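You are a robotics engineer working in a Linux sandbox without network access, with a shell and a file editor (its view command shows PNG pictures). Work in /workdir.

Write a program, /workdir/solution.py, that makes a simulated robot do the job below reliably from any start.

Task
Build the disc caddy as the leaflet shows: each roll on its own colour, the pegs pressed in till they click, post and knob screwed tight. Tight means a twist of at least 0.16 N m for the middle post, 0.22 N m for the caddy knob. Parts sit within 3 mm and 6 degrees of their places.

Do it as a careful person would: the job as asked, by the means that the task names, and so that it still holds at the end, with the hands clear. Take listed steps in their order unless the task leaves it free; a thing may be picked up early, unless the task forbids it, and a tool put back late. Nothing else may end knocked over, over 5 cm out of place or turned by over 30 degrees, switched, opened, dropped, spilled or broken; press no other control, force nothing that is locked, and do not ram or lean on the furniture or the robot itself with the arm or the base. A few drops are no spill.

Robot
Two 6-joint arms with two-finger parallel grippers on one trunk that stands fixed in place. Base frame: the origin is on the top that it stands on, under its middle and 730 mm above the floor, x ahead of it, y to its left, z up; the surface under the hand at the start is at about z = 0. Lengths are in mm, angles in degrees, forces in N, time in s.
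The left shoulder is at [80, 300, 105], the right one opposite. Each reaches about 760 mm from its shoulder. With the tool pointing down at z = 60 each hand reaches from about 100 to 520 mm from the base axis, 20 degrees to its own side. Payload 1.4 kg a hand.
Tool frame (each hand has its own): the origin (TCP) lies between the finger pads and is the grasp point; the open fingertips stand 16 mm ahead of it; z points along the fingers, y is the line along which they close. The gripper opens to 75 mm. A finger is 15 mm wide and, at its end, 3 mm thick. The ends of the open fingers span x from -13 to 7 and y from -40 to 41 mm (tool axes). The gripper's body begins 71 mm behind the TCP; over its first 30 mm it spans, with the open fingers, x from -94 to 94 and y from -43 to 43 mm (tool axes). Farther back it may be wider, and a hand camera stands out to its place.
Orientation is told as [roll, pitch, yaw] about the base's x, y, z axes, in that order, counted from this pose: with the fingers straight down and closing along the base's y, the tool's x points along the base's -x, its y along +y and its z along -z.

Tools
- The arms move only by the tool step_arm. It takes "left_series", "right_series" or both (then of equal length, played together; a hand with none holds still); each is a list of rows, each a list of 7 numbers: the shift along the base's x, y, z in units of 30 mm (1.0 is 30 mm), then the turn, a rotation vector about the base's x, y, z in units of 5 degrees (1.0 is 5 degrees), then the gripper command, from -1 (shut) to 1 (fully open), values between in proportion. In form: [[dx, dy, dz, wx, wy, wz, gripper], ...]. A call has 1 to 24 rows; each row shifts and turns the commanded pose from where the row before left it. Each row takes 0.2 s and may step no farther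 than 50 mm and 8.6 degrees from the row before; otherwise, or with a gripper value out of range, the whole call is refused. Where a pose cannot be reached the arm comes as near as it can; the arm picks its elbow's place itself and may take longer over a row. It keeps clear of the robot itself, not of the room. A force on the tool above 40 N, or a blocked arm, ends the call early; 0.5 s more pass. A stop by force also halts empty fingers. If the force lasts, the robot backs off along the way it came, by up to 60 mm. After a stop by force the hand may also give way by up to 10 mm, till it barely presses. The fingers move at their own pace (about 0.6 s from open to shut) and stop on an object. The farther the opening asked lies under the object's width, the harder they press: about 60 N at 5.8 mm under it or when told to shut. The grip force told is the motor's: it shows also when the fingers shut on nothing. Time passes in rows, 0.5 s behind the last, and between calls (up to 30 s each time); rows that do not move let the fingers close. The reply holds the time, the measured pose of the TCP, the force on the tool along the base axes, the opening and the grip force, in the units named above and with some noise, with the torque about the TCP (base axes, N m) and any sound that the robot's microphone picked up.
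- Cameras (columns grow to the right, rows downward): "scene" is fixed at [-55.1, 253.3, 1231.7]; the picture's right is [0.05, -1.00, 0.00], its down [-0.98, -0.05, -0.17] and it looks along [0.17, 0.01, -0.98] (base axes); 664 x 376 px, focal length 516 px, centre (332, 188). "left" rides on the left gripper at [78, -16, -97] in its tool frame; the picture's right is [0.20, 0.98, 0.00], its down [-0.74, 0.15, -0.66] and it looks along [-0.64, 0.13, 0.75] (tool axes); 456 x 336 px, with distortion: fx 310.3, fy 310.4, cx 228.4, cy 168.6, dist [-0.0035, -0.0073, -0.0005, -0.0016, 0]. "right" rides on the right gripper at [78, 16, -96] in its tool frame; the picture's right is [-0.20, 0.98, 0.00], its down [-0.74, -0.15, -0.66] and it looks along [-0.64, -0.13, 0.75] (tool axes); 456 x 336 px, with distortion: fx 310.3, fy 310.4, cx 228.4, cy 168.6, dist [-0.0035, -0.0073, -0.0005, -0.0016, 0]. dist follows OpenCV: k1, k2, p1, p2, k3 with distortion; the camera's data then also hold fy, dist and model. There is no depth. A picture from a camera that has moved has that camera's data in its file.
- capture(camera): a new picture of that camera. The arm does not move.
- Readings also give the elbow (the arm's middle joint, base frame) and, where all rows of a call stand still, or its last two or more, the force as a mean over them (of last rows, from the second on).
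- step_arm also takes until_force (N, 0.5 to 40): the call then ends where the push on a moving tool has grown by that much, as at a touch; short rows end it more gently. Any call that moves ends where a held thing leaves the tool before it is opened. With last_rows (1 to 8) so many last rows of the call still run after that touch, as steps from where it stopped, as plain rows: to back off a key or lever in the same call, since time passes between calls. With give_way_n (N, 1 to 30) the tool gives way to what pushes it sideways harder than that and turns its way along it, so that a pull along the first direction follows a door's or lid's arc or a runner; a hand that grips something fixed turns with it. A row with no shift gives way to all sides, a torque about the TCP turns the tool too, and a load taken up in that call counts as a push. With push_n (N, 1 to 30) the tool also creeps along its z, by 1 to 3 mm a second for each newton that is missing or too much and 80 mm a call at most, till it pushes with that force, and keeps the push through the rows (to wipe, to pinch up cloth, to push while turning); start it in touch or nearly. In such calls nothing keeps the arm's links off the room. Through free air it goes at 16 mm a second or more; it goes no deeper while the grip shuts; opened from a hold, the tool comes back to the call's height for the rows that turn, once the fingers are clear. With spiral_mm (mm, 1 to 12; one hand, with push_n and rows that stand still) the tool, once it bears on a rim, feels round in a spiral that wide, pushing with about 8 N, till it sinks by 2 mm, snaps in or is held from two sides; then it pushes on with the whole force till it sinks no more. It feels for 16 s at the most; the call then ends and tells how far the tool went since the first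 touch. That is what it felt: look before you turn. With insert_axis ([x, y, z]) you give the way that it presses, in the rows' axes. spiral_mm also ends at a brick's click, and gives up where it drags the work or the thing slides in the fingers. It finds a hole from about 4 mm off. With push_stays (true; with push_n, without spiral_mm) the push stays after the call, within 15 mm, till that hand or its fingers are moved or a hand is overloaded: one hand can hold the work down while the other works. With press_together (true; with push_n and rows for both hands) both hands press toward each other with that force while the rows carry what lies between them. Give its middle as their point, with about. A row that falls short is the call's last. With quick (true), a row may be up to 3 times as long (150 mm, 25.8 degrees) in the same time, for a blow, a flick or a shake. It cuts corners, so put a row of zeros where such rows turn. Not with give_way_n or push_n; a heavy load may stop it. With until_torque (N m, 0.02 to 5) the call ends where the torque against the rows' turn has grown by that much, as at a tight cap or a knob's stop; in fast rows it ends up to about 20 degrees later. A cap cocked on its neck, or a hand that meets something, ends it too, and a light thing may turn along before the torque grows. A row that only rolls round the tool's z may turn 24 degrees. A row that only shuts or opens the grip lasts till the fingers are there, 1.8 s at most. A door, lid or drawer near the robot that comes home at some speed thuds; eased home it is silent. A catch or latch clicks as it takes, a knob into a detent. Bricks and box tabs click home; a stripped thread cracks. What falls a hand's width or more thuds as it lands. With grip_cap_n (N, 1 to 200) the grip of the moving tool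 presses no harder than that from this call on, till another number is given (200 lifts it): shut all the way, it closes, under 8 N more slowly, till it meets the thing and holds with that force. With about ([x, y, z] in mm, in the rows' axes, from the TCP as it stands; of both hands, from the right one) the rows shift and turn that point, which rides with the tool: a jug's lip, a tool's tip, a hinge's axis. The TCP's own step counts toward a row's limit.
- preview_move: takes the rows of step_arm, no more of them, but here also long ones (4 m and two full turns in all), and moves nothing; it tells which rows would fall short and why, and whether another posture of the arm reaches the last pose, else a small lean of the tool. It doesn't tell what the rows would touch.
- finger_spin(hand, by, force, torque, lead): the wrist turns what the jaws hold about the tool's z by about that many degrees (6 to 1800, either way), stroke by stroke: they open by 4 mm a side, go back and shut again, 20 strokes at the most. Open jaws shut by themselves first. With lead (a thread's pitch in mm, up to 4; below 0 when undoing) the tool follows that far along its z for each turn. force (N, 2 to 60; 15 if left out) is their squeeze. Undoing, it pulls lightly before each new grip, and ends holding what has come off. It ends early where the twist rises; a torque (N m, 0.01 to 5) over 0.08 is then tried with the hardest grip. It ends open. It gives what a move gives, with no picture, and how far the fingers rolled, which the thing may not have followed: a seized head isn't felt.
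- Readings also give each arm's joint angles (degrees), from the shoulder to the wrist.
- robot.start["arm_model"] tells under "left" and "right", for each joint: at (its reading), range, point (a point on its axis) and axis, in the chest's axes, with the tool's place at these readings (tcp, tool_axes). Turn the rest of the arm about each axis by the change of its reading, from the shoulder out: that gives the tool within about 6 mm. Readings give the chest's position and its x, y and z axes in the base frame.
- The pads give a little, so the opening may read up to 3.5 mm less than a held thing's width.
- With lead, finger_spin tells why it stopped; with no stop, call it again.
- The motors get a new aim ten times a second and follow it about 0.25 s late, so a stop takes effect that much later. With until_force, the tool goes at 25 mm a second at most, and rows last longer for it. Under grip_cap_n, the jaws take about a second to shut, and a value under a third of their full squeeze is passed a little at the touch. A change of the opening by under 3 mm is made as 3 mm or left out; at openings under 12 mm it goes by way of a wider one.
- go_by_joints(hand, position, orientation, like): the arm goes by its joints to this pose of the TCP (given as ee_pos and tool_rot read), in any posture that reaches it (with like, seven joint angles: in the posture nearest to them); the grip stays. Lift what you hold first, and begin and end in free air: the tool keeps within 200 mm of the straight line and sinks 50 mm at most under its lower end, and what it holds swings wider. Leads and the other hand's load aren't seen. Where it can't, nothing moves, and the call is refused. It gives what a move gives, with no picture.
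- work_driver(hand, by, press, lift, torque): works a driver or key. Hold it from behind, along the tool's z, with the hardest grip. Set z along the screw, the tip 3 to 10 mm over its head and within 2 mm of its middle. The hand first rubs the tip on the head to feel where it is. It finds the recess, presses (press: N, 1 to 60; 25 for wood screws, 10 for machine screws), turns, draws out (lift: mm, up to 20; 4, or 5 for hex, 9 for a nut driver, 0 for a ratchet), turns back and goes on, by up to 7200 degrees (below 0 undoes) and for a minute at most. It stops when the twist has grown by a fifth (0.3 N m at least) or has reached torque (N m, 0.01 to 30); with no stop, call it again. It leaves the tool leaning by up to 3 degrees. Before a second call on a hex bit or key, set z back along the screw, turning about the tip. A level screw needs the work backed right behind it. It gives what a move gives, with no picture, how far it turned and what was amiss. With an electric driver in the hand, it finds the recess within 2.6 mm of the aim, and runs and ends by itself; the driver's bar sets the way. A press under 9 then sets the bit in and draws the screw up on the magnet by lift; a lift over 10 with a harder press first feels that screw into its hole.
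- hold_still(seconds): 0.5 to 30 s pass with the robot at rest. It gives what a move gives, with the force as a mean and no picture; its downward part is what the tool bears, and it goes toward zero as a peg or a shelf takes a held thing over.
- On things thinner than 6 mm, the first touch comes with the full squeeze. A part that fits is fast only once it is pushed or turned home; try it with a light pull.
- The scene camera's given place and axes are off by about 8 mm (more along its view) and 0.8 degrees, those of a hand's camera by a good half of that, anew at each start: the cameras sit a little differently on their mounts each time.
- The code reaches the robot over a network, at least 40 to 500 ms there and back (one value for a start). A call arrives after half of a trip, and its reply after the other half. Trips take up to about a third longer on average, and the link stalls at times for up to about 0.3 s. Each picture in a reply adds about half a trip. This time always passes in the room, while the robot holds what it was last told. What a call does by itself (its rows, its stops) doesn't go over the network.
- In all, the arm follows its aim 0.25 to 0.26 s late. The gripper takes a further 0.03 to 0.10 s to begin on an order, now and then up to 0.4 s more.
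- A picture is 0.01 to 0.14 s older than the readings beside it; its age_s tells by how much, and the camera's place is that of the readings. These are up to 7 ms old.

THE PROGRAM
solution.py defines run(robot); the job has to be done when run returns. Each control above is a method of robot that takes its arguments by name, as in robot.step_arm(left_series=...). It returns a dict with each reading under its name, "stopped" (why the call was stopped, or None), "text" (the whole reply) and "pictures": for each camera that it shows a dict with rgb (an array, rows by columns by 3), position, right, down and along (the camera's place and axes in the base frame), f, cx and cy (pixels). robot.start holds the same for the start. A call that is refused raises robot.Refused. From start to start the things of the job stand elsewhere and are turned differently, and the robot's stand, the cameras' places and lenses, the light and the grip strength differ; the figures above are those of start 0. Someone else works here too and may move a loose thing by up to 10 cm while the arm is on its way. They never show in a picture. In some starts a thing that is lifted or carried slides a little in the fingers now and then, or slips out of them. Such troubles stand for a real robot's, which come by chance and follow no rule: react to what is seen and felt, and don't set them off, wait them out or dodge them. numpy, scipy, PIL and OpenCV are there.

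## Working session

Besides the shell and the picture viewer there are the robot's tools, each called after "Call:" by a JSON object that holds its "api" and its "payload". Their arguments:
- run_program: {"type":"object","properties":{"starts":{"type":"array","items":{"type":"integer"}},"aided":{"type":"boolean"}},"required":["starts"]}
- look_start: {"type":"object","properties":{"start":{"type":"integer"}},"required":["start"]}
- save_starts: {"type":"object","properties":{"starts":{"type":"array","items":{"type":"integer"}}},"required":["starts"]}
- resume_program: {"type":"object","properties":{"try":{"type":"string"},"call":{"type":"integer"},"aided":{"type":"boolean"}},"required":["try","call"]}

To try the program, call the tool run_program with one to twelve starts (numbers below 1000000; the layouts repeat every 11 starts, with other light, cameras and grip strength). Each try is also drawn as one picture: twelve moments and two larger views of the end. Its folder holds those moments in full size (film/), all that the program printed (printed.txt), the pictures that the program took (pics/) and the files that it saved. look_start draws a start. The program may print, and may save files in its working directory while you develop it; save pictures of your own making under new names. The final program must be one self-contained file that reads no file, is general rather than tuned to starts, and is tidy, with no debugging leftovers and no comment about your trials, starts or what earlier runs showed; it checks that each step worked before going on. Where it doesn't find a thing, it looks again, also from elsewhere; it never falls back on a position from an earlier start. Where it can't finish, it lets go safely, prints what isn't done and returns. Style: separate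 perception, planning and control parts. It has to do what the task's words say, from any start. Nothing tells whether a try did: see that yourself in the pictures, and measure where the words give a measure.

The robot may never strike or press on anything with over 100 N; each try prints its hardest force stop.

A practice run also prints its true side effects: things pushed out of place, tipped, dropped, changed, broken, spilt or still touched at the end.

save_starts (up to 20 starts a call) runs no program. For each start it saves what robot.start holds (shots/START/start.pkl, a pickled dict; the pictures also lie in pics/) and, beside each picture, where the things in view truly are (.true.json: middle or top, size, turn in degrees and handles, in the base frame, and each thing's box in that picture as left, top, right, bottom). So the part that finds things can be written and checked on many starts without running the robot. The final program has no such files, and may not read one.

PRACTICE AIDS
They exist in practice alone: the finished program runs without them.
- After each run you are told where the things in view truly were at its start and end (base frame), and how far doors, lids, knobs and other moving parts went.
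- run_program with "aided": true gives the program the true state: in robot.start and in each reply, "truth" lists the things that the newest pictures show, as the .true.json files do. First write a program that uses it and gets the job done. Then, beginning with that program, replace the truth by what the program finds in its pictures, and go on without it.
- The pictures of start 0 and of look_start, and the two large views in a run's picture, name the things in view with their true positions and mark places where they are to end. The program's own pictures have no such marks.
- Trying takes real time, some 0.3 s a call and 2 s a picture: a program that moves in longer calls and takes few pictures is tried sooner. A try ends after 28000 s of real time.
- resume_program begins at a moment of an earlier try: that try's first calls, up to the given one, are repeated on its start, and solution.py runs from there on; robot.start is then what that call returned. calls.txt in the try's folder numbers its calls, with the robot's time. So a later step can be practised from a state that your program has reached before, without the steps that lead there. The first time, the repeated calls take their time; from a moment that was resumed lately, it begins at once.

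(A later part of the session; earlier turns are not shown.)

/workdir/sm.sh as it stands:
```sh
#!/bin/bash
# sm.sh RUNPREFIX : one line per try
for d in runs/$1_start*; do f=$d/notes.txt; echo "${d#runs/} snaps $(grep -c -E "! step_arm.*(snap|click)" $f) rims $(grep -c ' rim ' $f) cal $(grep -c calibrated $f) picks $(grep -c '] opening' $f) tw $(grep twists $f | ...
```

```bash
cd /workdir && ./sm.sh 069 | cut -c1-110; f=runs/069_start165/notes.txt; n=$(grep -n "did not click" $f | head -1 | cut -d: -f1); grep -E "CHECKPOINT" $f | tail -2; head -$((n+3)) $f | grep -v -E "settle|preview_move" | tail -42 | cut -c1-150
```

```text
069_start154 snaps 10 rims 1 cal 1 picks 19 tw 0.57 0.49  z -0.35 -0.34 0 [713 p114 t991] TROUBLE the lid is n
069_start155 snaps 10 rims 1 cal 1 picks 20 tw 0.41 0.44  z 0.05 0.36 0 [186 p31 t308] TROUBLE stopped on the 
069_start156 snaps 10 rims 2 cal 1 picks 19 tw 0.47 0.44  z 0.33 -0.64 0 
069_start157 snaps 10 rims 0 cal 1 picks 19 tw 0.41 0.49  z 0.36 -0.16 0 
069_start158 snaps 10 rims 2 cal 1 picks 19 tw 0.37 0.49  z 0.4 0.22 0 
069_start159 snaps 10 rims 1 cal 1 picks 19 tw 0.54 0.43  z 0.43 -0.49 0 [267 p50 t429] TROUBLE the green roll
069_start160 snaps 10 rims 0 cal 1 picks 19 tw 0.43 0.48  z 0.09 -0.32 0 [871 p123 t1047] TROUBLE the knob is 
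069_start161 snaps 10 rims 0 cal 1 picks 19 tw 0.53 0.39 0.45  z 0.19 -0.67 0 
069_start162 snaps 10 rims 1 cal 1 picks 19 tw 0.43 0.44  z -0.11 -0.45 0 
069_start163 snaps 10 rims 1 cal 2 picks 22 tw 0.48 0.49  z 0.15 0.55 0 [261 p57 t437] TROUBLE the yellow roll
069_start164 snaps 10 rims 4 cal 1 picks 19 tw 0.51 0.43  z -0.1 0.08 0 
069_start165 snaps 7 rims 1 cal 2 picks 15 tw 0.37  z 0.11  0 [697 p102 t1196] TROUBLE the peg did not click [
[621 p92 t1070] CHECKPOINT 12 call 621
[656 p97 t1125] CHECKPOINT 13 call 656
[648 p97 t1112] aligned 2.1 [-0.09  0.24 14.14]
[649 p97 t1115] down 3 [1.24 1.1  7.25] [2.3 0.  6.6]
[651 p97 t1118] press [ 0.1  0.6 -0.8 -0.   0.   0. ] [-0.1 -0.2  7.9] False
[652 p97 t1119] press [ 0.3   0.5  -2.    0.04  0.09 -0.1 ] [ 0.5  1.7 11.6] False
[652 p97 t1119] pressed [1.46 1.54 5.54] None
[654 p97 t1122]   ! step_arm ['heard: snap']
[654 p97 t1122] press [-0.3   0.5  -4.7   0.22  0.    0.  ] [ 0.2  0.6 13.4] True
[654 p97 t1122] pressed [1.39 1.83 1.15] True
[656 p97 t1125] CHECKPOINT 13 call 656
[656 p97 t1125] grip peg 0 37
[656 p97 t1125] ===== peg
[656 p97 t1125] grip peg 0 37
[660 p98 t1134] rack [-0.42  2.58  3.98  0.94  0.51  0.19] 0.92 271
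[660 p98 t1134] in rack [-0.06  0.05  0.01 -0.02  0.03 -0.  ] 0.85 28
[663 p99 t1139] rack [ 0.96 -1.85  3.37  0.88  0.87 -0.22] 0.93 336
[663 p99 t1139] in rack [-0.01 -0.3  -0.04  0.14  0.18  0.  ] 0.84 49
[665 p100 t1143] rack [-0.27 -0.01  3.54  0.8   0.8   0.02] 0.91 417
[665 p100 t1143] in rack [ 0.03  0.12  0.03 -0.08 -0.04  0.  ] 0.81 54
[665 p100 t1143] grasp miss 1.1189004831109812 [-0.    0.12 -0.19]
[667 p100 t1146] opening 10.6 59.7 held [-1.17 -0.67 70.94]
[668 p100 t1148] bring peg 37 twist 20
[672 p101 t1156] held peg [-0.   -0.19 -0.3   0.09  0.03 -0.  ] 1.0 40 [ 0.   -0.19 -0.26  0.09  0.08 -0.  ] 1.0 40
[672 p101 t1156] base [ 0.82 -0.96  1.78  0.85  0.6   1.41] 0.85 355
[674 p102 t1159] held peg [-0.16 -0.18 -0.27  0.1  -0.05 -0.  ] 0.97 32 [-0.3  -0.23 -0.84  0.13 -0.6   0.  ] 0.94 32
[674 p102 t1159] base [ 0.18 -0.74  1.63  0.74  0.61 -0.1 ] 0.83 454
[675 p102 t1162] aligned 2.2 [-0.19  0.26 14.12]
[676 p102 t1164] down 3 [ 0.02 -0.11  6.63] [3.6 3.6 5.4]
[678 p102 t1166] press [ 0.1   0.6  -1.    0.04  0.09  0.  ] [ 1.3  0.6 10.6] False
[679 p102 t1168] press [ 0.1   0.6  -1.4   0.08  0.18  0.  ] [ 0.7  0.5 15.5] False
[679 p102 t1168] pressed [0.09 0.44 5.43] None
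[681 p102 t1172] press [-0.4   0.9  -1.8  -0.09  0.04  0.1 ] [ 0.9  1.4 19.8] False
[682 p102 t1173] press [-0.3   0.9  -2.2  -0.05  0.13  0.1 ] [-0.4 -0.5 24. ] False
[683 p102 t1175] press [ 0.3   4.3  -6.6   0.45  0.02  0.1 ] [ 0.2  0.6 25.7] False
[683 p102 t1175] pressed [3.05 3.42 0.37] None
[691 p102 t1188] press [  1.8    5.2  -33.7   -0.84   2.03  -0.02] [-4.4 -2.5 -0.9] False
[691 p102 t1188] pressed [  2.41   3.22 -30.85] None
[697 p102 t1196] press [  1.8    3.5  -30.2   -0.68   1.63  -0.11] [-0.1 -0.5  1.4] False
[697 p102 t1196] pressed [  3.13   1.67 -22.54] None
[697 p102 t1196] TROUBLE the peg did not click
[708 p105 t1216] search peg [(297.0, 601.0, 0.0, 0.33), (420.0, 361.0, 0.0, 0.32)]
[730 p115 t1262] search peg [(162.0, -50.0, 0.0, 0.41), (192.0, -70.0, 0.0, 0.41)]
[730 p115 t1262] search peg [(162.0, -50.0, 0.0, 0.41), (192.0, -70.0, 0.0, 0.41)]
```

```bash
cd /workdir && ls src && wc -l src/* && ls runs/069_start165 | head -30 && ls runs/069_start165/pics | tail -40
```

```text
00_head.py
10_geometry.py
20_vision.py
25_search.py
30_models.py
33_room.py
35_world.py
50_planning.py
60_control.py
70_skills.py
80_job.py
    16 src/00_head.py
   239 src/10_geometry.py
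   261 src/20_vision.py
    75 src/25_search.py
   181 src/30_models.py
    82 src/33_room.py
   361 src/35_world.py
   373 src/50_planning.py
   192 src/60_control.py
   400 src/70_skills.py
   204 src/80_job.py
  2384 total
calls.txt
ck_1.pkl
ck_10.pkl
ck_11.pkl
ck_12.pkl
ck_13.pkl
ck_2.pkl
ck_3.pkl
ck_4.pkl
ck_5.pkl
ck_6.pkl
ck_7.pkl
ck_8.pkl
ck_9.pkl
film
film.png
log.pkl
notes.txt
pics
printed.txt
solution.py
955_left.json
955_left.png
958_left.json
958_left.png
960_left.json
960_left.png
962_left.json
962_left.png
964_left.json
964_left.png
966_left.json
966_left.png
968_left.json
968_left.png
972_right.json
972_right.png
974_right.json
974_right.png
976_right.json
976_right.png
978_right.json
978_right.png
980_right.json
980_right.png
982_right.json
982_right.png
984_right.json
984_right.png
986_right.json
986_right.png
991_right.json
991_right.png
993_right.json
993_right.png
995_right.json
995_right.png
997_right.json
997_right.png
999_right.json
999_right.png
```

```bash
cd /workdir && cat src/60_control*
```

```text
# ======================================================================================
# Control: moving one arm
# ======================================================================================

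ROW_UNITS = np.array([30, 30, 30, 5, 5, 5])


def jaw_value(opening):
    return float(np.clip(2 * opening / FULL_OPENING - 1, -1, 1))


class Trouble(Exception):
    """A step did not go as planned."""


class Arm:
    """One arm, moved in terms of where its tool truly is."""

    FRICTION_BAND = np.array([0.22, 0.33, 0.28, 0.28, 0.24, 0.3])
    STIFFNESS = np.radians([80, 80, 80, 10, 10, 10])

    def __init__(self, robot, side):
        self.robot, self.side, self.reading = robot, side, robot.start
        self.chain = Chain(side)
        first = View(robot.start["pictures"][side])
        self.model = ArmModel(self.chain, find_mount(first, inverse(self.read_pose) @ first.pose, self.opening))
        self.lens = self.masked(first, 0.0)
        self.calibrated = self.clicked = False
        self.cast = np.zeros(3)
        self.jaw = 1.0
        self.lead = np.zeros(6)
        self.command = self.read_pose

    def read(self, name):
        return np.array(self.reading[f"{self.side}_{name}"], float)

    @property
    def read_pose(self):
        rotation = Rotation.from_euler("xyz", self.read("tool_rot"), degrees=True).as_matrix()
        return pose_of(self.read("ee_pos"), rotation @ TOOL_DOWN)

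    @property
    def angles(self):
        return self.chain.inverse(self.read_pose)

    @property
    def tool(self):
        return self.model.tool(self.angles)

    @property
    def opening(self):
        return float(self.read("opening"))

    @property
    def hindered(self):
        """Whether the last call was cut short, or a link touched something."""
        return bool(self.reading["stopped"]) or "leant on" in self.reading["text"]

    @property
    def strain(self):
        """How far the commanded pose lies beyond the measured one."""
        return difference(self.command, self.read_pose)

    def masked(self, view, opening):
        view = view.seen_from(self.model.mount)
        view.hide(corners.reshape(8, 3) for corners in hand_sections(opening, HAND_BOXES[:1]))
        return view

    def look(self):
        view = self.masked(View(self.robot.capture(camera=self.side)["pictures"][self.side]), self.opening)
        view.angles, view.cast = self.angles, self.cast
        view.pose = self.model.camera(view.angles)
        return view

    def revise(self, views):
        """Bring earlier views up to date with the model."""
        for view in views:
            view.pose, view.cast = self.model.camera(view.angles), self.cast
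        return views

    def allows(self, tools, opening):
        """Whether the robot's guard against meeting itself lets the tool have these poses."""
        via = shifted(tools[0], polar(120, self.model.bearing(tools[0][:3, 3])))
        angles = [self.model.angles(tool) for tool in tools]
        if any(q is None for q in angles):
            return False
        poses = [self.command, via, *map(self.chain.forward, angles)]
        rows = [[*(difference(after, before) / ROW_UNITS).tolist(), jaw_value(opening)]
                for before, after in zip(poses, poses[1:])]
        text = self.robot.preview_move(**{f"{self.side}_series": rows})["text"]
        short = re.search(r"fall short: row ([\d, ]+)", text)
        return short is None or short[1].strip() == "1" or "would meet" not in text

    def send(self, steps, **options):
        """Play steps (shift in mm, turn in degrees). Gives the reason for an early end, or None."""
        for first in range(0, len(steps), 24):
            batch = np.array(steps[first:first + 24], float)
            rows = [[*row, self.jaw] for row in (batch / ROW_UNITS).tolist()]
            self.reading = self.robot.step_arm(**{f"{self.side}_series": rows}, **options)
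            self.clicked |= any(sound in str(self.reading.get("heard")) for sound in ("snap", "click"))
            rebased = self.reading["stopped"] or "out of reach" in self.reading["text"]
            self.command = self.read_pose if rebased else functools.reduce(nudged, batch, self.command)
            if self.reading["stopped"]:
                break
        return self.reading["stopped"]

    def follow(self, path, pace=40.0, rest=0, **options):
        """Go through joint readings at up to pace mm a row, each joint's aim leading by its friction band."""
        if any(q is None for q in path):
            raise Trouble("a pose is out of reach")
        path = np.array([self.angles, *path])
        aims, lead = [path[0] + self.lead], self.lead
        for before, after in zip(path, path[1:]):
            lead = np.clip(lead + 0.7 * (after - before), -self.FRICTION_BAND, self.FRICTION_BAND)
            aims.append(after + lead)
        poses = [self.chain.forward(q) for q in aims]
        steps = [difference(after, before) for before, after in zip(poses, poses[1:])]
        run = np.cumsum([0] + [max(length(step[:3]) / pace, length(step[3:]) / min(pace / 2, 8)) + 1e-6
                               for step in steps])
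        for count in itertools.count(1):
            speeds = np.minimum(1, np.minimum(np.arange(1, count + 1) / 2, np.arange(count, 0, -1) / 2.5))
            if speeds.sum() >= run[-1]:
                break
        stops = np.r_[0, np.cumsum(speeds)] * run[-1] / speeds.sum()
        poses = [self.chain.forward(q) for q in np.array([np.interp(stops, run, q) for q in np.array(aims).T]).T]
        steps = [difference(after, before) for before, after in zip(poses, poses[1:])]
        stopped = self.send(steps + [np.zeros(6)] * rest, **options)
        self.lead = np.clip(aims[-1] - self.angles, -self.FRICTION_BAND, self.FRICTION_BAND)
        return stopped

    def glide(self, goal, pace=25.0, **options):
        """Go straight to a pose."""
        return self.follow(straight_path(self.model, self.tool, goal), pace, **options)

    def settle(self, goal, point=(0, 0, 0), tolerance=0.6, tries=8):
        """Correct the pose until a point of the tool is within tolerance across. Gives what is left."""
        slack = self.strain
        for attempt in range(tries + 1):
            miss = carry(goal, point) - carry(self.tool, point)
            turned = length(difference(goal, self.tool)[3:])
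            note('  settle', miss, round(turned, 2))  # DEV
            if attempt == tries or length(miss[:2]) < tolerance and abs(miss[2]) < tolerance + 0.7 and turned < 0.8:
                return length(miss[:2])
            if self.glide(goal) or attempt > 0 and self.read("ft_force")[2] > 16 and miss[2] < -3:
                if not self.reading["stopped"]:
                    self.ease(slack)
                raise Trouble("the hand is held back")

    def press(self, point, forces):
        """Push straight down at a point of the tool, harder and harder, until a click is heard or the tool gives way.

        Each joint's aim leads by as much as it yields under that force, so the tool keeps its place and its lean."""
        q = self.angles
        start, points, axes = self.chain.frames(q)
        yields = (np.cross(carry(start, point) - points, -UP / 1000) * axes).sum(1) / self.STIFFNESS
        aims = [self.chain.forward(q + force * yields) for force in (0, *forces)]
        for before, after in zip(aims, aims[1:]):
            stopped = self.send([difference(after, before) / 2] * 2 + [np.zeros(6)])
            moved = difference(self.read_pose, start)
            note("press", moved, self.read("ft_force"), self.clicked)  # DEV
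            if self.clicked or stopped or length(moved[:2]) > 4 or moved[2] < -6.5:
                break

    def ease(self, slack):
        """Take back a push: go back to the strain that the arm had in free air."""
        step = slack - self.strain
        count = int(max(length(step[:3]) / 10, length(step[3:]) / 4)) + 1
        self.send([step / count] * count)

    def travel(self, legs):
        if legs is None:
            raise Trouble("no clear way to a pose")
        for leg in filter(None, legs):
            if leg[-1] is not None and abs(leg[-1] - self.angles).max() < 0.7:
                continue
            stopped = self.follow(leg, rest=1)
            if stopped or length(difference(self.model.tool(leg[-1]), self.tool)[:3]) > 25:
                raise Trouble(f"stopped on the way: {stopped or 'out of reach'}")

    def holds_something(self):
        """Shut the jaws, and tell whether anything is between them."""
        self.jaw = -1.0
        for _ in range(3):
            if not self.send([np.zeros(6)] * 8):
                break
        return self.opening > 4

    def set_jaws(self, opening, **options):
        self.jaw = jaw_value(opening)
        self.send([np.zeros(6)], **options)
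```

```bash
cd /workdir && cat src/70_skills*
```

```text
# ======================================================================================
# Control: what one arm can do
# ======================================================================================

GUARD = 22.0
NEIGHBOURHOOD = 135.0
SEARCH_PATTERN = [(0, 0), (0, 0), (-1.5, 0), (1.5, 0), (0, 1.4), (0, -1.4), (-3, 0), (3, 0), (0, 0)]
TURNING_SQUEEZE, SNUG, WRIST_FRICTION = 15.0, 0.15, 0.12
PEG_ON_RIM = 11.5


class Worker:
    """An arm with its camera and what it holds: the part, and that part's pose in the tool's axes."""

    def __init__(self, arm, other, world):
        self.arm, self.other, self.world = arm, other, world
        self.part = self.held = self.gripped = self.slack = None
        self.seat, self.yaw, self.awkward = np.eye(4), 0.0, False

    def planner(self, *but):
        load = np.zeros((0, 3)) if self.part is None else load_points(self.part.shape, self.held)
        return Planner(self.arm, self.other, self.world, load, but)

    # ---- Moving and looking about

    @property
    def carried(self):
        return Thing(self.part.shape, self.arm.tool @ self.held)

    @contextlib.contextmanager
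    def aiming_at(self, pose):
        """After trouble at a pose or on the way to it, the planner will prefer other poses."""
        try:
            yield
        except (Trouble, self.arm.robot.Refused):
            self.world.setbacks.append(pose)
            raise

    def go(self, goal):
        if goal is None:
            raise Trouble("a pose is out of reach")
        with self.aiming_at(goal):
            self.arm.travel(self.planner().route(self.arm.tool, goal))

    def sink_to(self, goal, **options):
        """Go down the vertical through a pose."""
        with self.aiming_at(goal):
            self.arm.follow(self.planner().upright_path(goal, self.arm.tool[2, 3], goal[2, 3]), 20, 1, **options)
            if self.arm.hindered or self.arm.tool[2, 3] > goal[2, 3] + 25:
                raise Trouble("something is in the way down")

    def rise(self):
        self.go(self.planner().gate(self.arm.tool))

    def park(self):
        self.go(self.planner().parking_pose())

    def views_from(self, poses):
        views = []
        for pose in poses:
            try:
                self.arm.travel(self.planner().route(self.arm.tool, pose))
            except Trouble:
                continue
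            views.append(self.arm.look().without([] if self.part is None else [self.carried]))
        if views and not self.arm.calibrated:
            self.arm.cast = colour_cast(views)
        return self.arm.revise(views)

    def scan(self, count, spots=None):
        """Pictures of some spots, or of all the table round this arm."""
        self.rise()
        if self.part is None:
            self.arm.set_jaws(0)
        return self.views_from(self.planner().survey_poses(self.arm.lens, count, spots))

    def calibrate(self, centre):
        """Learn the arm's errors and its camera's cast by looking at the base from all round. Gives the views."""
        arm, world = self.arm, self.world
        self.rise()
        arm.set_jaws(FULL_OPENING)
        views = self.views_from(self.planner().calibration_poses(centre, 8))
        sightings = [(view.angles, world.sight_base(view)) for view in views]
        sightings = [sighting for sighting in sightings if sighting[1] is not None]
        if len(sightings) < 4:
            raise Trouble("the base cannot be seen well enough")
        model, base, misfits = arm.model.calibrated(sightings)
        note("calibrated", arm.side, len(sightings), model.errors, base[:3, 3], misfits)  # DEV
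        if np.median(misfits) > 10:
            raise Trouble("the views of the base do not agree")
        if world.base.pose is None:
            world.set_base(base)
        else:
            model = model.shifted_to(base, world.base.pose)
        arm.model, arm.calibrated = model, True
        return arm.revise(views)

    # ---- Taking and letting go

    def sight(self, part, reach):
        """A loose part's pose as the camera has it now."""
        seen = self.world.locate(self.arm.look(), part, reach)
        if seen is None:
            self.world.lose(part)
            raise Trouble(f"the {part.kind.name} is not where it was")
        return seen

    def pick(self, part, grip):
        """Grip a loose part, and lift it a little."""
        def grasp_at(pose):
            return holding(grip, pose_of(pose[:3, 3], part.pose[:3, :3]), yaw)

        arm, kind, planner = self.arm, part.kind, self.planner(part)
        _, yaw = planner.taking(part, grip)
        opening = kind.grip_width + ROOM_TO_TAKE
        self.go(planner.viewing_pose(arm.masked(arm.lens, opening), part, yaw))
        arm.set_jaws(opening, grip_cap_n=kind.squeeze)
        over_pads = kind.radius if part.lying else kind.height - kind.grip_height
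        self.go(planner.reachable(raised(grasp_at(self.sight(part, 16)), over_pads + 18)))
        with self.aiming_at(arm.tool):
            self.sink_to(grasp_at(self.sight(part, 8)), until_force=GUARD)
            for _ in range(3):
                seen = self.sight(part, 5)
                grasp = grasp_at(seen)
                miss = length(carry(grasp, PAD) - carry(arm.tool, PAD))
                note("grasp miss", miss, difference(grasp, arm.tool)[3:])  # DEV
                arm.settle(grasp, PAD, 0.9, 3)
                if miss < 3:
                    break
        held = inverse(arm.tool) @ seen
        arm.set_jaws(0)
        note("opening", arm.opening, arm.read("finger_force"), "held", held[:3, 3])  # DEV
        if abs(arm.opening - kind.grip_width + 1) > 4:
            part.last_seen = part.position
            self.world.take_up(part)
            raise Trouble(f"the fingers did not get the {kind.name}")
        self.part, self.awkward = part, False
        self.held = self.gripped = squared(held)
        self.world.take_up(part)
        if arm.glide(raised(arm.tool, 15), 12):
            raise Trouble(f"the {kind.name} did not come up")

    def release(self):
        """Open the fingers on a part that stands at its seat."""
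        part, self.part = self.part, None
        part.pose = self.seat @ pose_of(max(self.gap, 0) * UP)
        self.relax()
        self.arm.set_jaws(part.kind.grip_width + ROOM_TO_LET_GO)

    def relax(self):
        if self.slack is not None:
            self.arm.ease(self.slack)
        self.slack = None

    def back_off(self):
        """After trouble: stop pushing, give up a part that is no longer in the fingers, and rise."""
        arm = self.arm
        self.relax()
        if self.part is None:
            if arm.jaw == -1 and arm.opening > 5:
                arm.set_jaws(arm.opening + 12)
        elif arm.holds_something():
            self.held = self.gripped = self.world.search_held(arm.look(), arm.tool, self.part, self.gripped)
        else:
            self.part.last_seen, self.part = carry(arm.tool, self.held[:3, 3]), None
        self.rise()

    # ---- Bringing a part to its seat

    @property
    def gap(self):
        """How far the foot of the held part is above the seat."""
        return (inverse(self.seat) @ self.arm.tool @ self.held)[2, 3]

    def over_seat(self, gap):
        return holding(self.held, self.seat @ pose_of(gap * UP), self.yaw)

    def require_grip(self, good, complaint):
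        if not good:
            self.awkward = True
            raise Trouble(f"the {self.part.kind.name} {complaint}")

    def check_load(self, view):
        """Measure the held part, starting from how it was gripped or had last clearly slid."""
        held = self.world.locate_held(view, self.arm.tool, self.part, self.gripped)
        if held is None:
            raise Trouble(f"the {self.part.kind.name} is not seen in the fingers")
        self.held = held
        if length(difference(held, self.gripped)[:3]) > 3:
            self.gripped = held

    def align(self):
        """Measure the held part and the base in one picture."""
        view = self.arm.look()
        self.check_load(view)
        base = self.world.locate_base(view, self.carried)
        if base is None:
            self.world.base_in_doubt = True
            raise Trouble("the base is not where it was")
        self.seat = base @ pose_of(self.part.seat)

    def bring(self, yaw=None):
        """Carry the held part to just above where it meets the caddy."""
        kind, planner = self.part.kind, self.planner()
        self.seat = self.world.base.pose @ pose_of(self.part.seat)
        merit, self.yaw = planner.giving(kind, self.held, self.seat[:3, 3]) if yaw is None else (1, yaw)
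        note("bring", kind.name, round(merit), "twist", round(self.yaw - self.arm.model.bearing(self.seat[:3, 3])))  # DEV
        self.require_grip(merit > -1.5, "cannot be brought to its place in this grip")
        self.go(planner.lookout(self.arm.lens, self.over_seat(kind.entry + 7)))
        self.align()
        self.sink_to(self.over_seat(kind.entry + 7))
        self.hover()

    def hover(self, shift=(0, 0)):
        """Line the held part up just above where it meets the caddy, shifted ahead and to the left."""
        for _ in range(3):
            self.align()
            self.seat = shifted(self.seat, rot_z(self.yaw) @ (*shift, 0))
            goal, foot = self.over_seat(self.part.kind.entry + 4.5), self.held[:3, 3]
            miss = length((carry(goal, foot) - carry(self.arm.tool, foot))[:2])
            self.arm.settle(goal, foot)
            note("aligned", round(miss, 1), (inverse(self.seat) @ self.arm.tool @ self.held)[:3, 3])  # DEV
            if miss < 4:
                break

    def lower(self, gaps):
        """Go down through heights above the seat, until something holds the part up."""
        self.slack = self.arm.strain
        for gap in gaps:
            stopped = self.arm.glide(self.over_seat(gap), 8, rest=1)
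            note("down", gap, (inverse(self.seat) @ self.arm.tool @ self.held)[:3, 3], self.arm.read("ft_force"))  # DEV
            if stopped:
                raise Trouble(f"stopped on the way down: {stopped}")
            if self.gap > max(gap, 0) + 5.5:
                break

    def tries(self):
        """Yield with the held part over its seat; if asked for more, lift it off the rim and hover beside that."""
        for attempt, shift in enumerate(SEARCH_PATTERN):
            if attempt:
                note("rim", (inverse(self.seat) @ self.arm.tool @ self.held)[:3, 3])  # DEV
                self.relax()
                self.arm.glide(self.over_seat(self.gap + 5))
                self.hover(shift)
            yield
        raise Trouble(f"the {self.part.kind.name} does not go down")

    def seek(self, gaps, goal):
        """Lower the held part until its gap is under goal."""
        for _ in self.tries():
            self.lower(gaps)
            if self.gap < goal:
                return

    def put_down(self, spot):
        """Stand the held part on the table."""
        part, planner = self.part, self.planner()
        self.seat = pose_of(spot)
        _, self.yaw = planner.giving(part.kind, self.held, spot)
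        self.go(planner.reachable(self.over_seat(50)))
        self.check_load(self.arm.look())
        self.sink_to(self.over_seat(12))
        self.arm.settle(self.over_seat(10), self.held[:3, 3], 1.5, 3)
        self.lower([3, -6])
        self.release()
        part.pose = standing(spot)
        self.sight(part, 8)

    def lay_down(self, goal):
        """Lower the held part, however it hangs, toward a pose of the tool till it meets the table, and let go."""
        arm, planner = self.arm, self.planner()
        self.go(planner.gate(goal))
        arm.follow(planner.upright_path(goal, arm.tool[2, 3], goal[2, 3]), 20, 1, until_force=GUARD / 2)
        arm.set_jaws(arm.opening + ROOM_TO_TAKE)
        self.part.last_seen, self.part = self.carried.position, None

    def confirm(self, part, gap, below, above):
        """Look whether a part that has been let go stands where it should. Gives its pose and its gap."""
        found = self.world.locate_seated(self.arm.look(), part, gap)
        if found is None or length(found[1][:2]) > 2.5 or length(found[1][3:5]) > 4 or not below < found[1][2] < above:
            raise Trouble(f"the {part.kind.name} does not sit right")
        return found[0], found[1][2]

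    def set_in(self):
        """Put the held part into its pocket or over the rod."""
        part, entry = self.part, self.part.kind.entry
        self.bring()
        self.seek([entry - 6, *np.arange(entry - 16, 5, -12), 2, -2.5], 3)
        self.release()
        self.confirm(part, 0, -6, 8)
        self.world.set_mounted(part)

    def press(self, forces):
        self.arm.ease(self.slack)
        self.arm.press(self.held[:3, 3], forces)
        note("pressed", (inverse(self.seat) @ self.arm.tool @ self.held)[:3, 3], self.arm.clicked or None)  # DEV

    def enter_socket(self):
        """Find the socket's hole: there a light push takes the peg well below the rim.

        A hard push on the rim would swing the peg out of the fingers, so in doubt it gets only a moderate one."""
        rim = PEG_ON_RIM
        for _ in self.tries():
            self.lower([3])
            rim = min(max(rim, self.gap), PEG_ON_RIM + 3)
            if self.gap < rim - 1:
                self.press((9, 14))
                depth = rim - self.gap
                if not self.arm.clicked and 5 < depth < 6:
                    self.press((19, 24))
                if self.arm.clicked or depth >= 6:
                    return

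    def grip_anew(self):
        """Take a fresh hold of a peg that stands in its socket, as it may have slid up between the pads."""
        self.relax()
        self.arm.set_jaws(PEG.grip_width + ROOM_TO_LET_GO)
        self.arm.settle(self.over_seat(4), PAD, 1.0, 3)
        self.slack = self.arm.strain
        self.arm.set_jaws(0)

    def press_in(self):
        """Press the held peg into its socket till it clicks."""
        arm, part = self.arm, self.part
        self.bring()
        arm.clicked = False
        self.enter_socket()
        for attempt in range(3):
            if arm.clicked or length((self.carried.position - self.seat[:3, 3])[:2]) > 6:
                break
            if attempt:
                self.grip_anew()
            self.press(range(19, 45, 5))
        if not arm.clicked:
            raise Trouble("the peg did not click")
        self.release()
        self.world.set_mounted(part)

    # ---- Screwing

    def turn_to(self, yaw, centre, pace=40.0, **options):
        """Turn the hand about the vertical through centre. Gives the reason for an early end, or None."""
        arm, bearing = self.arm, self.arm.model.bearing(centre)
        twist = (yaw_of(arm.tool) - bearing + 180) % 360 - 180
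        return arm.follow(turning_path(arm.model, arm.tool, centre, yaw - bearing - twist), pace, **options)

    def start_thread(self):
        """Set the held part on its thread and give it a first turn."""
        part, kind = self.part, self.part.kind
        foot = carry(self.world.base.pose, part.seat + (kind.entry + 4) * UP)
        first, last = self.planner().widest_stroke(kind, self.held, foot)
        note("first stroke", first, last)  # DEV
        self.require_grip(abs(self.arm.opening - kind.grip_width) < 5, "hangs by its thin end")
        self.require_grip(first - last > 40, "cannot be turned in this grip")
        self.bring(min(first - 5, (first + last) / 2 + 60))
        self.seek([kind.entry - 5, kind.catch - 5], kind.catch + 4)
        self.turn_to(max(last, self.yaw - 120), self.seat[:3, 3], 15, until_torque=SNUG)
        note("started", (inverse(self.seat) @ self.arm.tool @ self.held)[:3, 3], self.arm.read("ft_force"))  # DEV
        self.release()
        part.threaded = True

    def tighten(self, kind, centre, first, last):
        """Turn on in small steps, reading the twist at rest. Gives whether it has passed the tight one for sure."""
        twists = []
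        for yaw in np.arange(first - 3, max(last, first - 75), -2.5):
            self.turn_to(yaw, centre, 6, rest=2)
            twists.append(self.arm.read("wrist_torque")[2] - WRIST_FRICTION)
            if twists[-1] > kind.tight + 0.08:
                break
        note("twists", np.array(twists) + WRIST_FRICTION)  # DEV
        return max(twists) > kind.tight + 0.03

    def screw_tight(self, part):
        """Turn a part that has caught its thread down to its seat, stroke by stroke, and tighten it."""
        arm, kind = self.arm, part.kind
        grip, first, last = self.planner(part).best_strokes(kind, part.position)
        opening, gap = kind.grip_width + ROOM_TO_TAKE, part.position[2] - part.seat[2]
        note("strokes", first, last, grip[:3, 2])  # DEV
        arm.set_jaws(opening)
        self.go(self.planner().reachable(raised(holding(grip, pose_of(part.position), first), 25)))
        foot, gap = self.confirm(part, gap, -3, kind.catch + 5)
        self.sink_to(holding(grip, pose_of(foot[:3, 3]), first), until_force=GUARD)
        snug = False
        for stroke in range(int((kind.catch + 4) / THREAD_LEAD * 360 / (first - last)) + 4):
            if snug or stroke % 3 == 0:
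                foot, gap = self.confirm(part, gap, -4, kind.catch + 5)
            centre = foot[:3, 3]
            arm.settle(holding(grip, pose_of(centre), first), PAD, 1.0, 3)
            arm.set_jaws(0, grip_cap_n=200 if snug else TURNING_SQUEEZE)
            tight = snug and self.tighten(kind, centre, first, last)
            stopped = not snug and self.turn_to(last, centre, until_torque=SNUG)
            note("stroke", stroke, snug, bool(stopped), round(yaw_of(arm.tool) - first), arm.read("wrist_torque"), arm.read("ft_force"), arm.opening)  # DEV
            arm.set_jaws(opening)
            if tight and gap < 4:
                return self.world.set_mounted(part)
            snug = bool(stopped)
            self.turn_to(first, centre)
        raise Trouble(f"the {kind.name} does not get tight")
```

```bash
cd /workdir && cat src/80_job*; grep -v -e preview_move -e settle runs/069_start165/notes.txt | cut -c1-220 | awk '/ck_13|checkpoint/{f=1} f' | head -5; grep -n -i -e "checkpoint" -e "ck " runs/069_start165/notes.txt | head -20
```

```text
# ======================================================================================
# The job
# ======================================================================================

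ATTEMPTS = 8


class Job:
    """The leaflet's steps. The arm nearer to the base builds; the other hands it what it cannot reach."""

    def __init__(self, robot):
        self.robot = robot
        self.world = World(View(robot.start["pictures"]["scene"]))
        left, right = Arm(robot, "left"), Arm(robot, "right")
        self.builder, self.helper = Worker(left, right, self.world), Worker(right, left, self.world)

    def build(self):
        self.persist(self.survey)
        for step in self.world.steps:
            while parts := [part for part in step if not part.mounted]:
                part = self.choose(parts)
                note("=====", part.kind.name)  # DEV
                self.persist(self.mount, part)
                checkpoint(self, str(sum(part.mounted for part in self.world.parts)))  # DEV

    def choose(self, parts):
        """Of the parts of one step, one that can be taken straight to its seat, those hemmed in by the room first.

        Any peg may go into any socket."""
        known = [part for part in parts if part.pose is not None]
        known.sort(key=lambda part: self.world.room.clearance(part.position[None]))
        for part, place in itertools.product(known, parts):
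            if part.kind is place.kind and len(parts) > 1:
                seat = carry(self.world.base.pose, place.seat)
                if self.builder.planner(part).best_grip(part, seat) is not None:
                    part.seat, place.seat = place.seat, part.seat
                    return part
        return parts[0]

    @contextlib.contextmanager
    def tolerating_trouble(self):
        try:
            yield
        except (Trouble, self.robot.Refused) as trouble:
            print(f"Trouble: {trouble}")
            note("TROUBLE", trouble)  # DEV

    def persist(self, step, *arguments):
        """Do a step; after trouble, back off and try again."""
        for attempt in range(ATTEMPTS):
            with self.tolerating_trouble():
                for worker in (self.helper, self.builder) if attempt else ():
                    worker.back_off()
                return step(*arguments)
        raise Trouble("too many attempts at one step")

    def survey(self):
        """Find the base, calibrate the nearer arm on it, and find the parts."""
        for _ in range(2):
            self.helper.park()
            views = self.builder.scan(10)
            base, score = max((search_base([view]) for view in views), key=lambda found: found[1])
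            note("base", base[:3, 3], score)  # DEV
            reach = [length(base[:3, 3] - worker.arm.model.foot) for worker in (self.builder, self.helper)]
            if score > FOUND and reach[0] < reach[1] + 30:
                close_views = self.builder.calibrate(base[:3, 3])
                return self.world.take_in(self.builder.arm.revise(views) + close_views[::3])
            self.builder, self.helper = self.helper, self.builder
        raise Trouble("the base is not found")

    def call_helper(self):
        self.builder.park()
        if not self.helper.arm.calibrated:
            self.helper.calibrate(self.world.base.position)

    def find(self, part):
        """Look for a part round where it was last seen, then all over the table with each arm."""
        world, views = self.world, []
        if part.last_seen is not None:
            views = self.builder.scan(3, spots_round(part.last_seen, NEIGHBOURHOOD, 30))
            if world.search_again(views, part, SURE, part.last_seen):
                return
        views += self.builder.scan(10)
        if (world.search_again(views, part, SURE) or part.kind is not PEG and world.search_fallen(views, part)
                or world.search_again(views, part, FOUND)):
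            return
        self.call_helper()
        views = self.helper.scan(8)
        self.helper.park()
        if not world.search_again(views, part, FOUND):
            raise Trouble(f"the {part.kind.name} is not found")

    def find_base(self):
        views = self.builder.scan(3, spots_round(self.world.base.position, NEIGHBOURHOOD, 30))
        if not self.world.search_base_again(views):
            raise Trouble("the base is not found")

    def relay(self, part, seat):
        """Stand a part where the builder can take it to its seat, if need be with a steeply leaning hand."""
        def shift(worker, steep):
            planner = worker.planner(part)
            for spot in planner.free_spots(part, taker.model.foot)[:25]:
                grip = planner.best_grip(part, spot, steep)
                if grip is not None and taker.best_grip(replace(part, pose=pose_of(spot)), seat) is not None:
                    worker.pick(part, grip)
                    worker.put_down(spot)
                    return True
            return False

        taker = self.builder.planner(part)
        for steep in (False, True):
            if shift(self.builder, steep):
                return
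            self.call_helper()
            shifted_by_helper = shift(self.helper, steep)
            self.helper.park()
            if shifted_by_helper:
                return
        if not self.world.room.allow_closer():
            self.world.lose(part)
        raise Trouble(f"the {part.kind.name} is out of reach")

    def make_room(self, part):
        """If a fallen part cannot be stood up from where it lies, lay it in a better place."""
        planner = self.builder.planner(part)
        spots = planner.free_spots(part, planner.model.foot)[:25]
        plan = all(planner.best_grip(part, spot) is None for spot in spots) and planner.turning_round(part, spots)
        if plan:
            grip, pose, tool = plan
            self.builder.pick(part, grip)
            self.builder.lay_down(tool)
            part.pose = pose

    def set_aside(self, worker):
        """Stand the part in a hand on the table."""
        planner, part = worker.planner(), worker.part
        spots = (spot for spot in planner.free_spots(part, self.builder.arm.model.foot)
                 if planner.giving(part.kind, worker.held, spot)[0] > 0)
        spot = next(spots, None)
        if spot is None:
            raise Trouble(f"there is no room to put the {part.kind.name} down")
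        worker.put_down(spot)

    def fetch(self, part):
        """Get a part into the builder's hand."""
        seat = carry(self.world.base.pose, part.seat)
        if part.pose is None:
            self.find(part)
        if part.lying:
            self.make_room(part)
        grip = None if part.lying else self.builder.planner(part).best_grip(part, seat)
        if grip is None:
            self.relay(part, seat)
            grip = self.builder.planner(part).best_grip(part, seat)
        if grip is None:
            raise Trouble(f"the {part.kind.name} cannot be taken")
        self.builder.pick(part, grip)

    def mount(self, part):
        builder = self.builder
        if self.helper.part is not None:
            self.set_aside(self.helper)
            self.helper.park()
        if self.world.base_in_doubt:
            self.find_base()
        if builder.part is not None and builder.awkward:
            self.set_aside(builder)
        if builder.part is None and not part.threaded:
            self.fetch(part)
        if part.kind is PEG:
            builder.press_in()
        elif not part.kind.tight:
            builder.set_in()
        else:
            if not part.threaded:
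                builder.start_thread()
            builder.screw_tight(part)

    def clear_hand(self, worker):
        """Put down what a hand still holds, upright if that can be done, and take the hand away."""
        with self.tolerating_trouble():
            worker.back_off()
            if worker.part is not None:
                self.set_aside(worker)
        if worker.part is not None:
            for spot in worker.planner().free_spots(worker.part, worker.arm.model.foot)[:ATTEMPTS]:
                with self.tolerating_trouble():
                    worker.lay_down(tool_pose(spot + 20 * UP, worker.arm.model.bearing(spot)))
                    break
        with self.tolerating_trouble():
            worker.park()


def run(robot):
    job = Job(robot)
    job = resumed(robot, job)  # DEV
    try:
        job.build()
    except Exception as trouble:
        print(f"Stopped: {trouble}")
    for worker in (job.builder, job.helper):
        job.clear_hand(worker)
    left = [part.kind.name for step in job.world.steps for part in step if not part.mounted]
    print("Not done: " + ", ".join(left) if left else "The caddy is built.")
12:[49 p18 t100] rack [ 98.75 636.25   0.  ] 90.0 0.45772942900657654
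84:[148 p28 t365] CHECKPOINT 1 call 148
110:[175 p34 t416] CHECKPOINT 2 call 175
153:[220 p40 t479] CHECKPOINT 3 call 220
199:[267 p46 t543] CHECKPOINT 4 call 267
320:[389 p52 t657] CHECKPOINT 5 call 389
356:[427 p58 t717] CHECKPOINT 6 call 427
360:[431 p59 t730] rack [-2.32  2.74  3.54  1.05  1.02  0.41] 0.88 441
361:[431 p59 t730] in rack [ 0.07  0.06 -0.   -0.03  0.05  0.  ] 0.88 30
362:[434 p60 t734] rack [ 1.15 -1.62  3.63  0.89  1.11 -0.21] 0.9 576
363:[434 p60 t734] in rack [ 0.05  0.08 -0.01  0.    0.08  0.  ] 0.95 53
364:[436 p61 t738] rack [ 0.64 -0.13  3.68  0.84  0.96  0.05] 0.93 611
365:[436 p61 t738] in rack [ 0.01  0.02  0.    0.   -0.01 -0.  ] 0.9 71
400:[467 p64 t791] CHECKPOINT 7 call 467
404:[471 p65 t802] rack [-2.15  1.87  3.01  1.01  1.12  0.27] 0.92 345
405:[471 p65 t802] in rack [ 0.07  0.06 -0.   -0.02  0.06 -0.  ] 0.89 31
406:[474 p66 t807] rack [ 1.4  -1.25  3.12  0.84  1.31 -0.11] 0.89 397
407:[474 p66 t807] in rack [ 0.02  0.09  0.    0.    0.01 -0.  ] 0.91 51
408:[476 p67 t811] rack [ 0.22 -0.15  3.49  0.78  1.22 -0.03] 0.91 517
409:[476 p67 t811] in rack [-0.04  0.02 -0.   -0.08  0.06 -0.  ] 0.94 73
```

```bash
cd /workdir && grep -v -e preview_move -e settle runs/069_start165/notes.txt | cut -c1-200 | awk '/CHECKPOINT 12/{f=1} f' | head -110
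```

```text
[621 p92 t1070] CHECKPOINT 12 call 621
[624 p92 t1070] grip peg 0 38
[624 p92 t1070] ===== peg
[627 p92 t1070] grip peg 0 38
[631 p93 t1082] rack [-0.24  1.12  3.97  0.89  0.47  0.21] 0.95 291
[631 p93 t1082] in rack [ 0.1   0.02 -0.   -0.01  0.08  0.  ] 0.94 30
[634 p94 t1088] rack [ 0.86 -1.64  3.36  0.85  0.59 -0.2 ] 0.88 311
[634 p94 t1088] in rack [ 0.03  0.03  0.   -0.07  0.02  0.  ] 0.77 44
[636 p95 t1091] rack [-0.72 -0.26  3.43  0.73  0.64  0.06] 0.92 424
[636 p95 t1091] in rack [-0.01 -0.05  0.01 -0.02  0.07 -0.  ] 0.84 56
[636 p95 t1091] grasp miss 1.4794065001314654 [ 0.24 -0.11  0.02]
[638 p95 t1095] opening 10.6 60.2 held [-1.77  0.34 70.88]
[640 p95 t1097] bring peg 36 twist 25
[644 p96 t1106] held peg [-0.14 -0.06 -0.42 -0.01  0.06  0.  ] 0.97 38 [ 2.48 -0.23 10.04  0.08  3.23  0.  ] 0.9 43
[644 p96 t1106] base [-0.76 -0.39 -0.36  0.7  -0.02 -0.  ] 0.77 1036
[646 p97 t1109] held peg [-0.1  -0.18 -0.82  0.08  0.05 -0.  ] 0.95 38 [ 3.91 -0.52  7.75  0.25  4.5   0.  ] 0.88 42
[646 p97 t1109] base [ 0.59  0.22  0.01  0.77 -0.35 -0.12] 0.75 952
[648 p97 t1112] aligned 2.1 [-0.09  0.24 14.14]
[649 p97 t1115] down 3 [1.24 1.1  7.25] [2.3 0.  6.6]
[651 p97 t1118] press [ 0.1  0.6 -0.8 -0.   0.   0. ] [-0.1 -0.2  7.9] False
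[652 p97 t1119] press [ 0.3   0.5  -2.    0.04  0.09 -0.1 ] [ 0.5  1.7 11.6] False
[652 p97 t1119] pressed [1.46 1.54 5.54] None
[654 p97 t1122]   ! step_arm ['heard: snap']
[654 p97 t1122] press [-0.3   0.5  -4.7   0.22  0.    0.  ] [ 0.2  0.6 13.4] True
[654 p97 t1122] pressed [1.39 1.83 1.15] True
[656 p97 t1125] CHECKPOINT 13 call 656
[656 p97 t1125] grip peg 0 37
[656 p97 t1125] ===== peg
[656 p97 t1125] grip peg 0 37
[660 p98 t1134] rack [-0.42  2.58  3.98  0.94  0.51  0.19] 0.92 271
[660 p98 t1134] in rack [-0.06  0.05  0.01 -0.02  0.03 -0.  ] 0.85 28
[663 p99 t1139] rack [ 0.96 -1.85  3.37  0.88  0.87 -0.22] 0.93 336
[663 p99 t1139] in rack [-0.01 -0.3  -0.04  0.14  0.18  0.  ] 0.84 49
[665 p100 t1143] rack [-0.27 -0.01  3.54  0.8   0.8   0.02] 0.91 417
[665 p100 t1143] in rack [ 0.03  0.12  0.03 -0.08 -0.04  0.  ] 0.81 54
[665 p100 t1143] grasp miss 1.1189004831109812 [-0.    0.12 -0.19]
[667 p100 t1146] opening 10.6 59.7 held [-1.17 -0.67 70.94]
[668 p100 t1148] bring peg 37 twist 20
[672 p101 t1156] held peg [-0.   -0.19 -0.3   0.09  0.03 -0.  ] 1.0 40 [ 0.   -0.19 -0.26  0.09  0.08 -0.  ] 1.0 40
[672 p101 t1156] base [ 0.82 -0.96  1.78  0.85  0.6   1.41] 0.85 355
[674 p102 t1159] held peg [-0.16 -0.18 -0.27  0.1  -0.05 -0.  ] 0.97 32 [-0.3  -0.23 -0.84  0.13 -0.6   0.  ] 0.94 32
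[674 p102 t1159] base [ 0.18 -0.74  1.63  0.74  0.61 -0.1 ] 0.83 454
[675 p102 t1162] aligned 2.2 [-0.19  0.26 14.12]
[676 p102 t1164] down 3 [ 0.02 -0.11  6.63] [3.6 3.6 5.4]
[678 p102 t1166] press [ 0.1   0.6  -1.    0.04  0.09  0.  ] [ 1.3  0.6 10.6] False
[679 p102 t1168] press [ 0.1   0.6  -1.4   0.08  0.18  0.  ] [ 0.7  0.5 15.5] False
[679 p102 t1168] pressed [0.09 0.44 5.43] None
[681 p102 t1172] press [-0.4   0.9  -1.8  -0.09  0.04  0.1 ] [ 0.9  1.4 19.8] False
[682 p102 t1173] press [-0.3   0.9  -2.2  -0.05  0.13  0.1 ] [-0.4 -0.5 24. ] False
[683 p102 t1175] press [ 0.3   4.3  -6.6   0.45  0.02  0.1 ] [ 0.2  0.6 25.7] False
[683 p102 t1175] pressed [3.05 3.42 0.37] None
[691 p102 t1188] press [  1.8    5.2  -33.7   -0.84   2.03  -0.02] [-4.4 -2.5 -0.9] False
[691 p102 t1188] pressed [  2.41   3.22 -30.85] None
[697 p102 t1196] press [  1.8    3.5  -30.2   -0.68   1.63  -0.11] [-0.1 -0.5  1.4] False
[697 p102 t1196] pressed [  3.13   1.67 -22.54] None
[697 p102 t1196] TROUBLE the peg did not click
[708 p105 t1216] search peg [(297.0, 601.0, 0.0, 0.33), (420.0, 361.0, 0.0, 0.32)]
[730 p115 t1262] search peg [(162.0, -50.0, 0.0, 0.41), (192.0, -70.0, 0.0, 0.41)]
[730 p115 t1262] search peg [(162.0, -50.0, 0.0, 0.41), (192.0, -70.0, 0.0, 0.41)]
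[734 p115 t1262] grip peg 0 37
[737 p116 t1277] locate peg [12.67  6.39  0.13] 0.52 22 0.48
[740 p117 t1282] locate peg [ 0.67 -7.1   0.04] 0.44 26 0.48
[742 p118 t1286] locate peg [ 3.49 -2.1   0.1 ] 0.43 33 0.4
[742 p118 t1286] grasp miss 6.608912873191719 [-0.6  -0.22 -0.2 ]
[744 p119 t1288] locate peg [ 3.5  -0.75  0.36] 0.36 28 0.39
[744 p119 t1288] TROUBLE the peg is not where it was
[753 p122 t1305] search peg [(224.0, -20.0, 0.0, 0.41), (244.0, -55.0, 0.0, 0.4)]
[775 p132 t1351] search peg [(255.0, 8.0, 0.0, 0.4), (240.0, -78.0, 0.0, 0.39)]
[775 p132 t1351] search peg [(255.0, 8.0, 0.0, 0.4), (240.0, -78.0, 0.0, 0.39)]
[775 p132 t1351] grip peg 0 37
[778 p133 t1363] locate peg [4.94 2.37 0.03] 0.49 21 0.36
[781 p134 t1368] locate peg [  9.88 -14.73   0.28] 0.32 19 0.32
[781 p134 t1368] TROUBLE the peg is not where it was
[790 p137 t1385] search peg [(247.0, 5.0, 0.0, 0.42), (185.0, 2.0, 0.0, 0.41)]
[813 p147 t1433] search peg [(192.0, -70.0, 0.0, 0.42), (248.0, 10.0, 0.0, 0.4)]
[813 p147 t1433] search peg [(192.0, -70.0, 0.0, 0.42), (248.0, 10.0, 0.0, 0.4)]
[816 p147 t1433] grip peg 0 37
[820 p148 t1448] locate peg [-2.83 -1.06 -0.06] 0.43 18 0.49
[823 p149 t1454] locate peg [ 0.49  3.13 -0.05] 0.4 24 0.42
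[825 p150 t1458] locate peg [ 0.37  5.15 -0.22] 0.49 33 0.43
[825 p150 t1458] grasp miss 6.7786195010314305 [0.21 0.15 0.08]
[828 p151 t1461] locate peg [5.97 5.87 0.32] 0.43 26 0.34
[828 p151 t1461] grasp miss 8.23563947071926 [ 0.23  0.3  -0.03]
[832 p152 t1466] locate peg [9.16 2.25 0.28] 0.37 22 0.25
[832 p152 t1466] TROUBLE the peg is not where it was
[840 p155 t1481] search peg [(242.0, -24.0, 0.0, 0.4), (282.0, -22.0, 0.0, 0.39)]
[862 p165 t1528] search peg [(188.0, -65.0, 0.0, 0.39), (0.0, 65.0, 0.0, 0.39)]
[862 p165 t1528] search peg [(188.0, -65.0, 0.0, 0.39), (0.0, 65.0, 0.0, 0.39)]
[862 p165 t1528] grip peg 0 37
[865 p166 t1540] locate peg [-0.37  4.59 -0.03] 0.58 25 0.46
[869 p167 t1547] locate peg [-3.66 -3.44  0.08] 0.39 23 0.6
[871 p168 t1550] locate peg [-0.88  1.97  0.22] 0.33 26 0.47
[871 p168 t1550] grasp miss 2.741222039681865 [-0.11  0.03 -0.07]
[875 p168 t1557] opening 0.0 46.2 held [ 1.46 -0.54 73.96]
[875 p168 t1557] TROUBLE the fingers did not get the peg
[884 p171 t1573] search peg [(243.0, -24.0, 0.0, 0.41), (280.0, -22.0, 0.0, 0.41)]
[906 p181 t1619] search peg [(0.0, 62.0, 0.0, 0.4), (185.0, -65.0, 0.0, 0.38)]
[906 p181 t1619] search peg [(0.0, 62.0, 0.0, 0.4), (185.0, -65.0, 0.0, 0.38)]
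[906 p181 t1619] grip peg None 0
[906 p181 t1619] grip peg None 0
[906 p181 t1619] grip peg None 0
[906 p181 t1619] grip peg None 0
[906 p181 t1619] grip peg None 0
[906 p181 t1619] grip peg None 0
[906 p181 t1619] grip peg None 0
[906 p181 t1619] grip peg None 0
[906 p181 t1619] grip peg None 0
[906 p181 t1619] grip peg None 0
[906 p181 t1619] grip peg None 0
[906 p181 t1619] grip peg None 0
```

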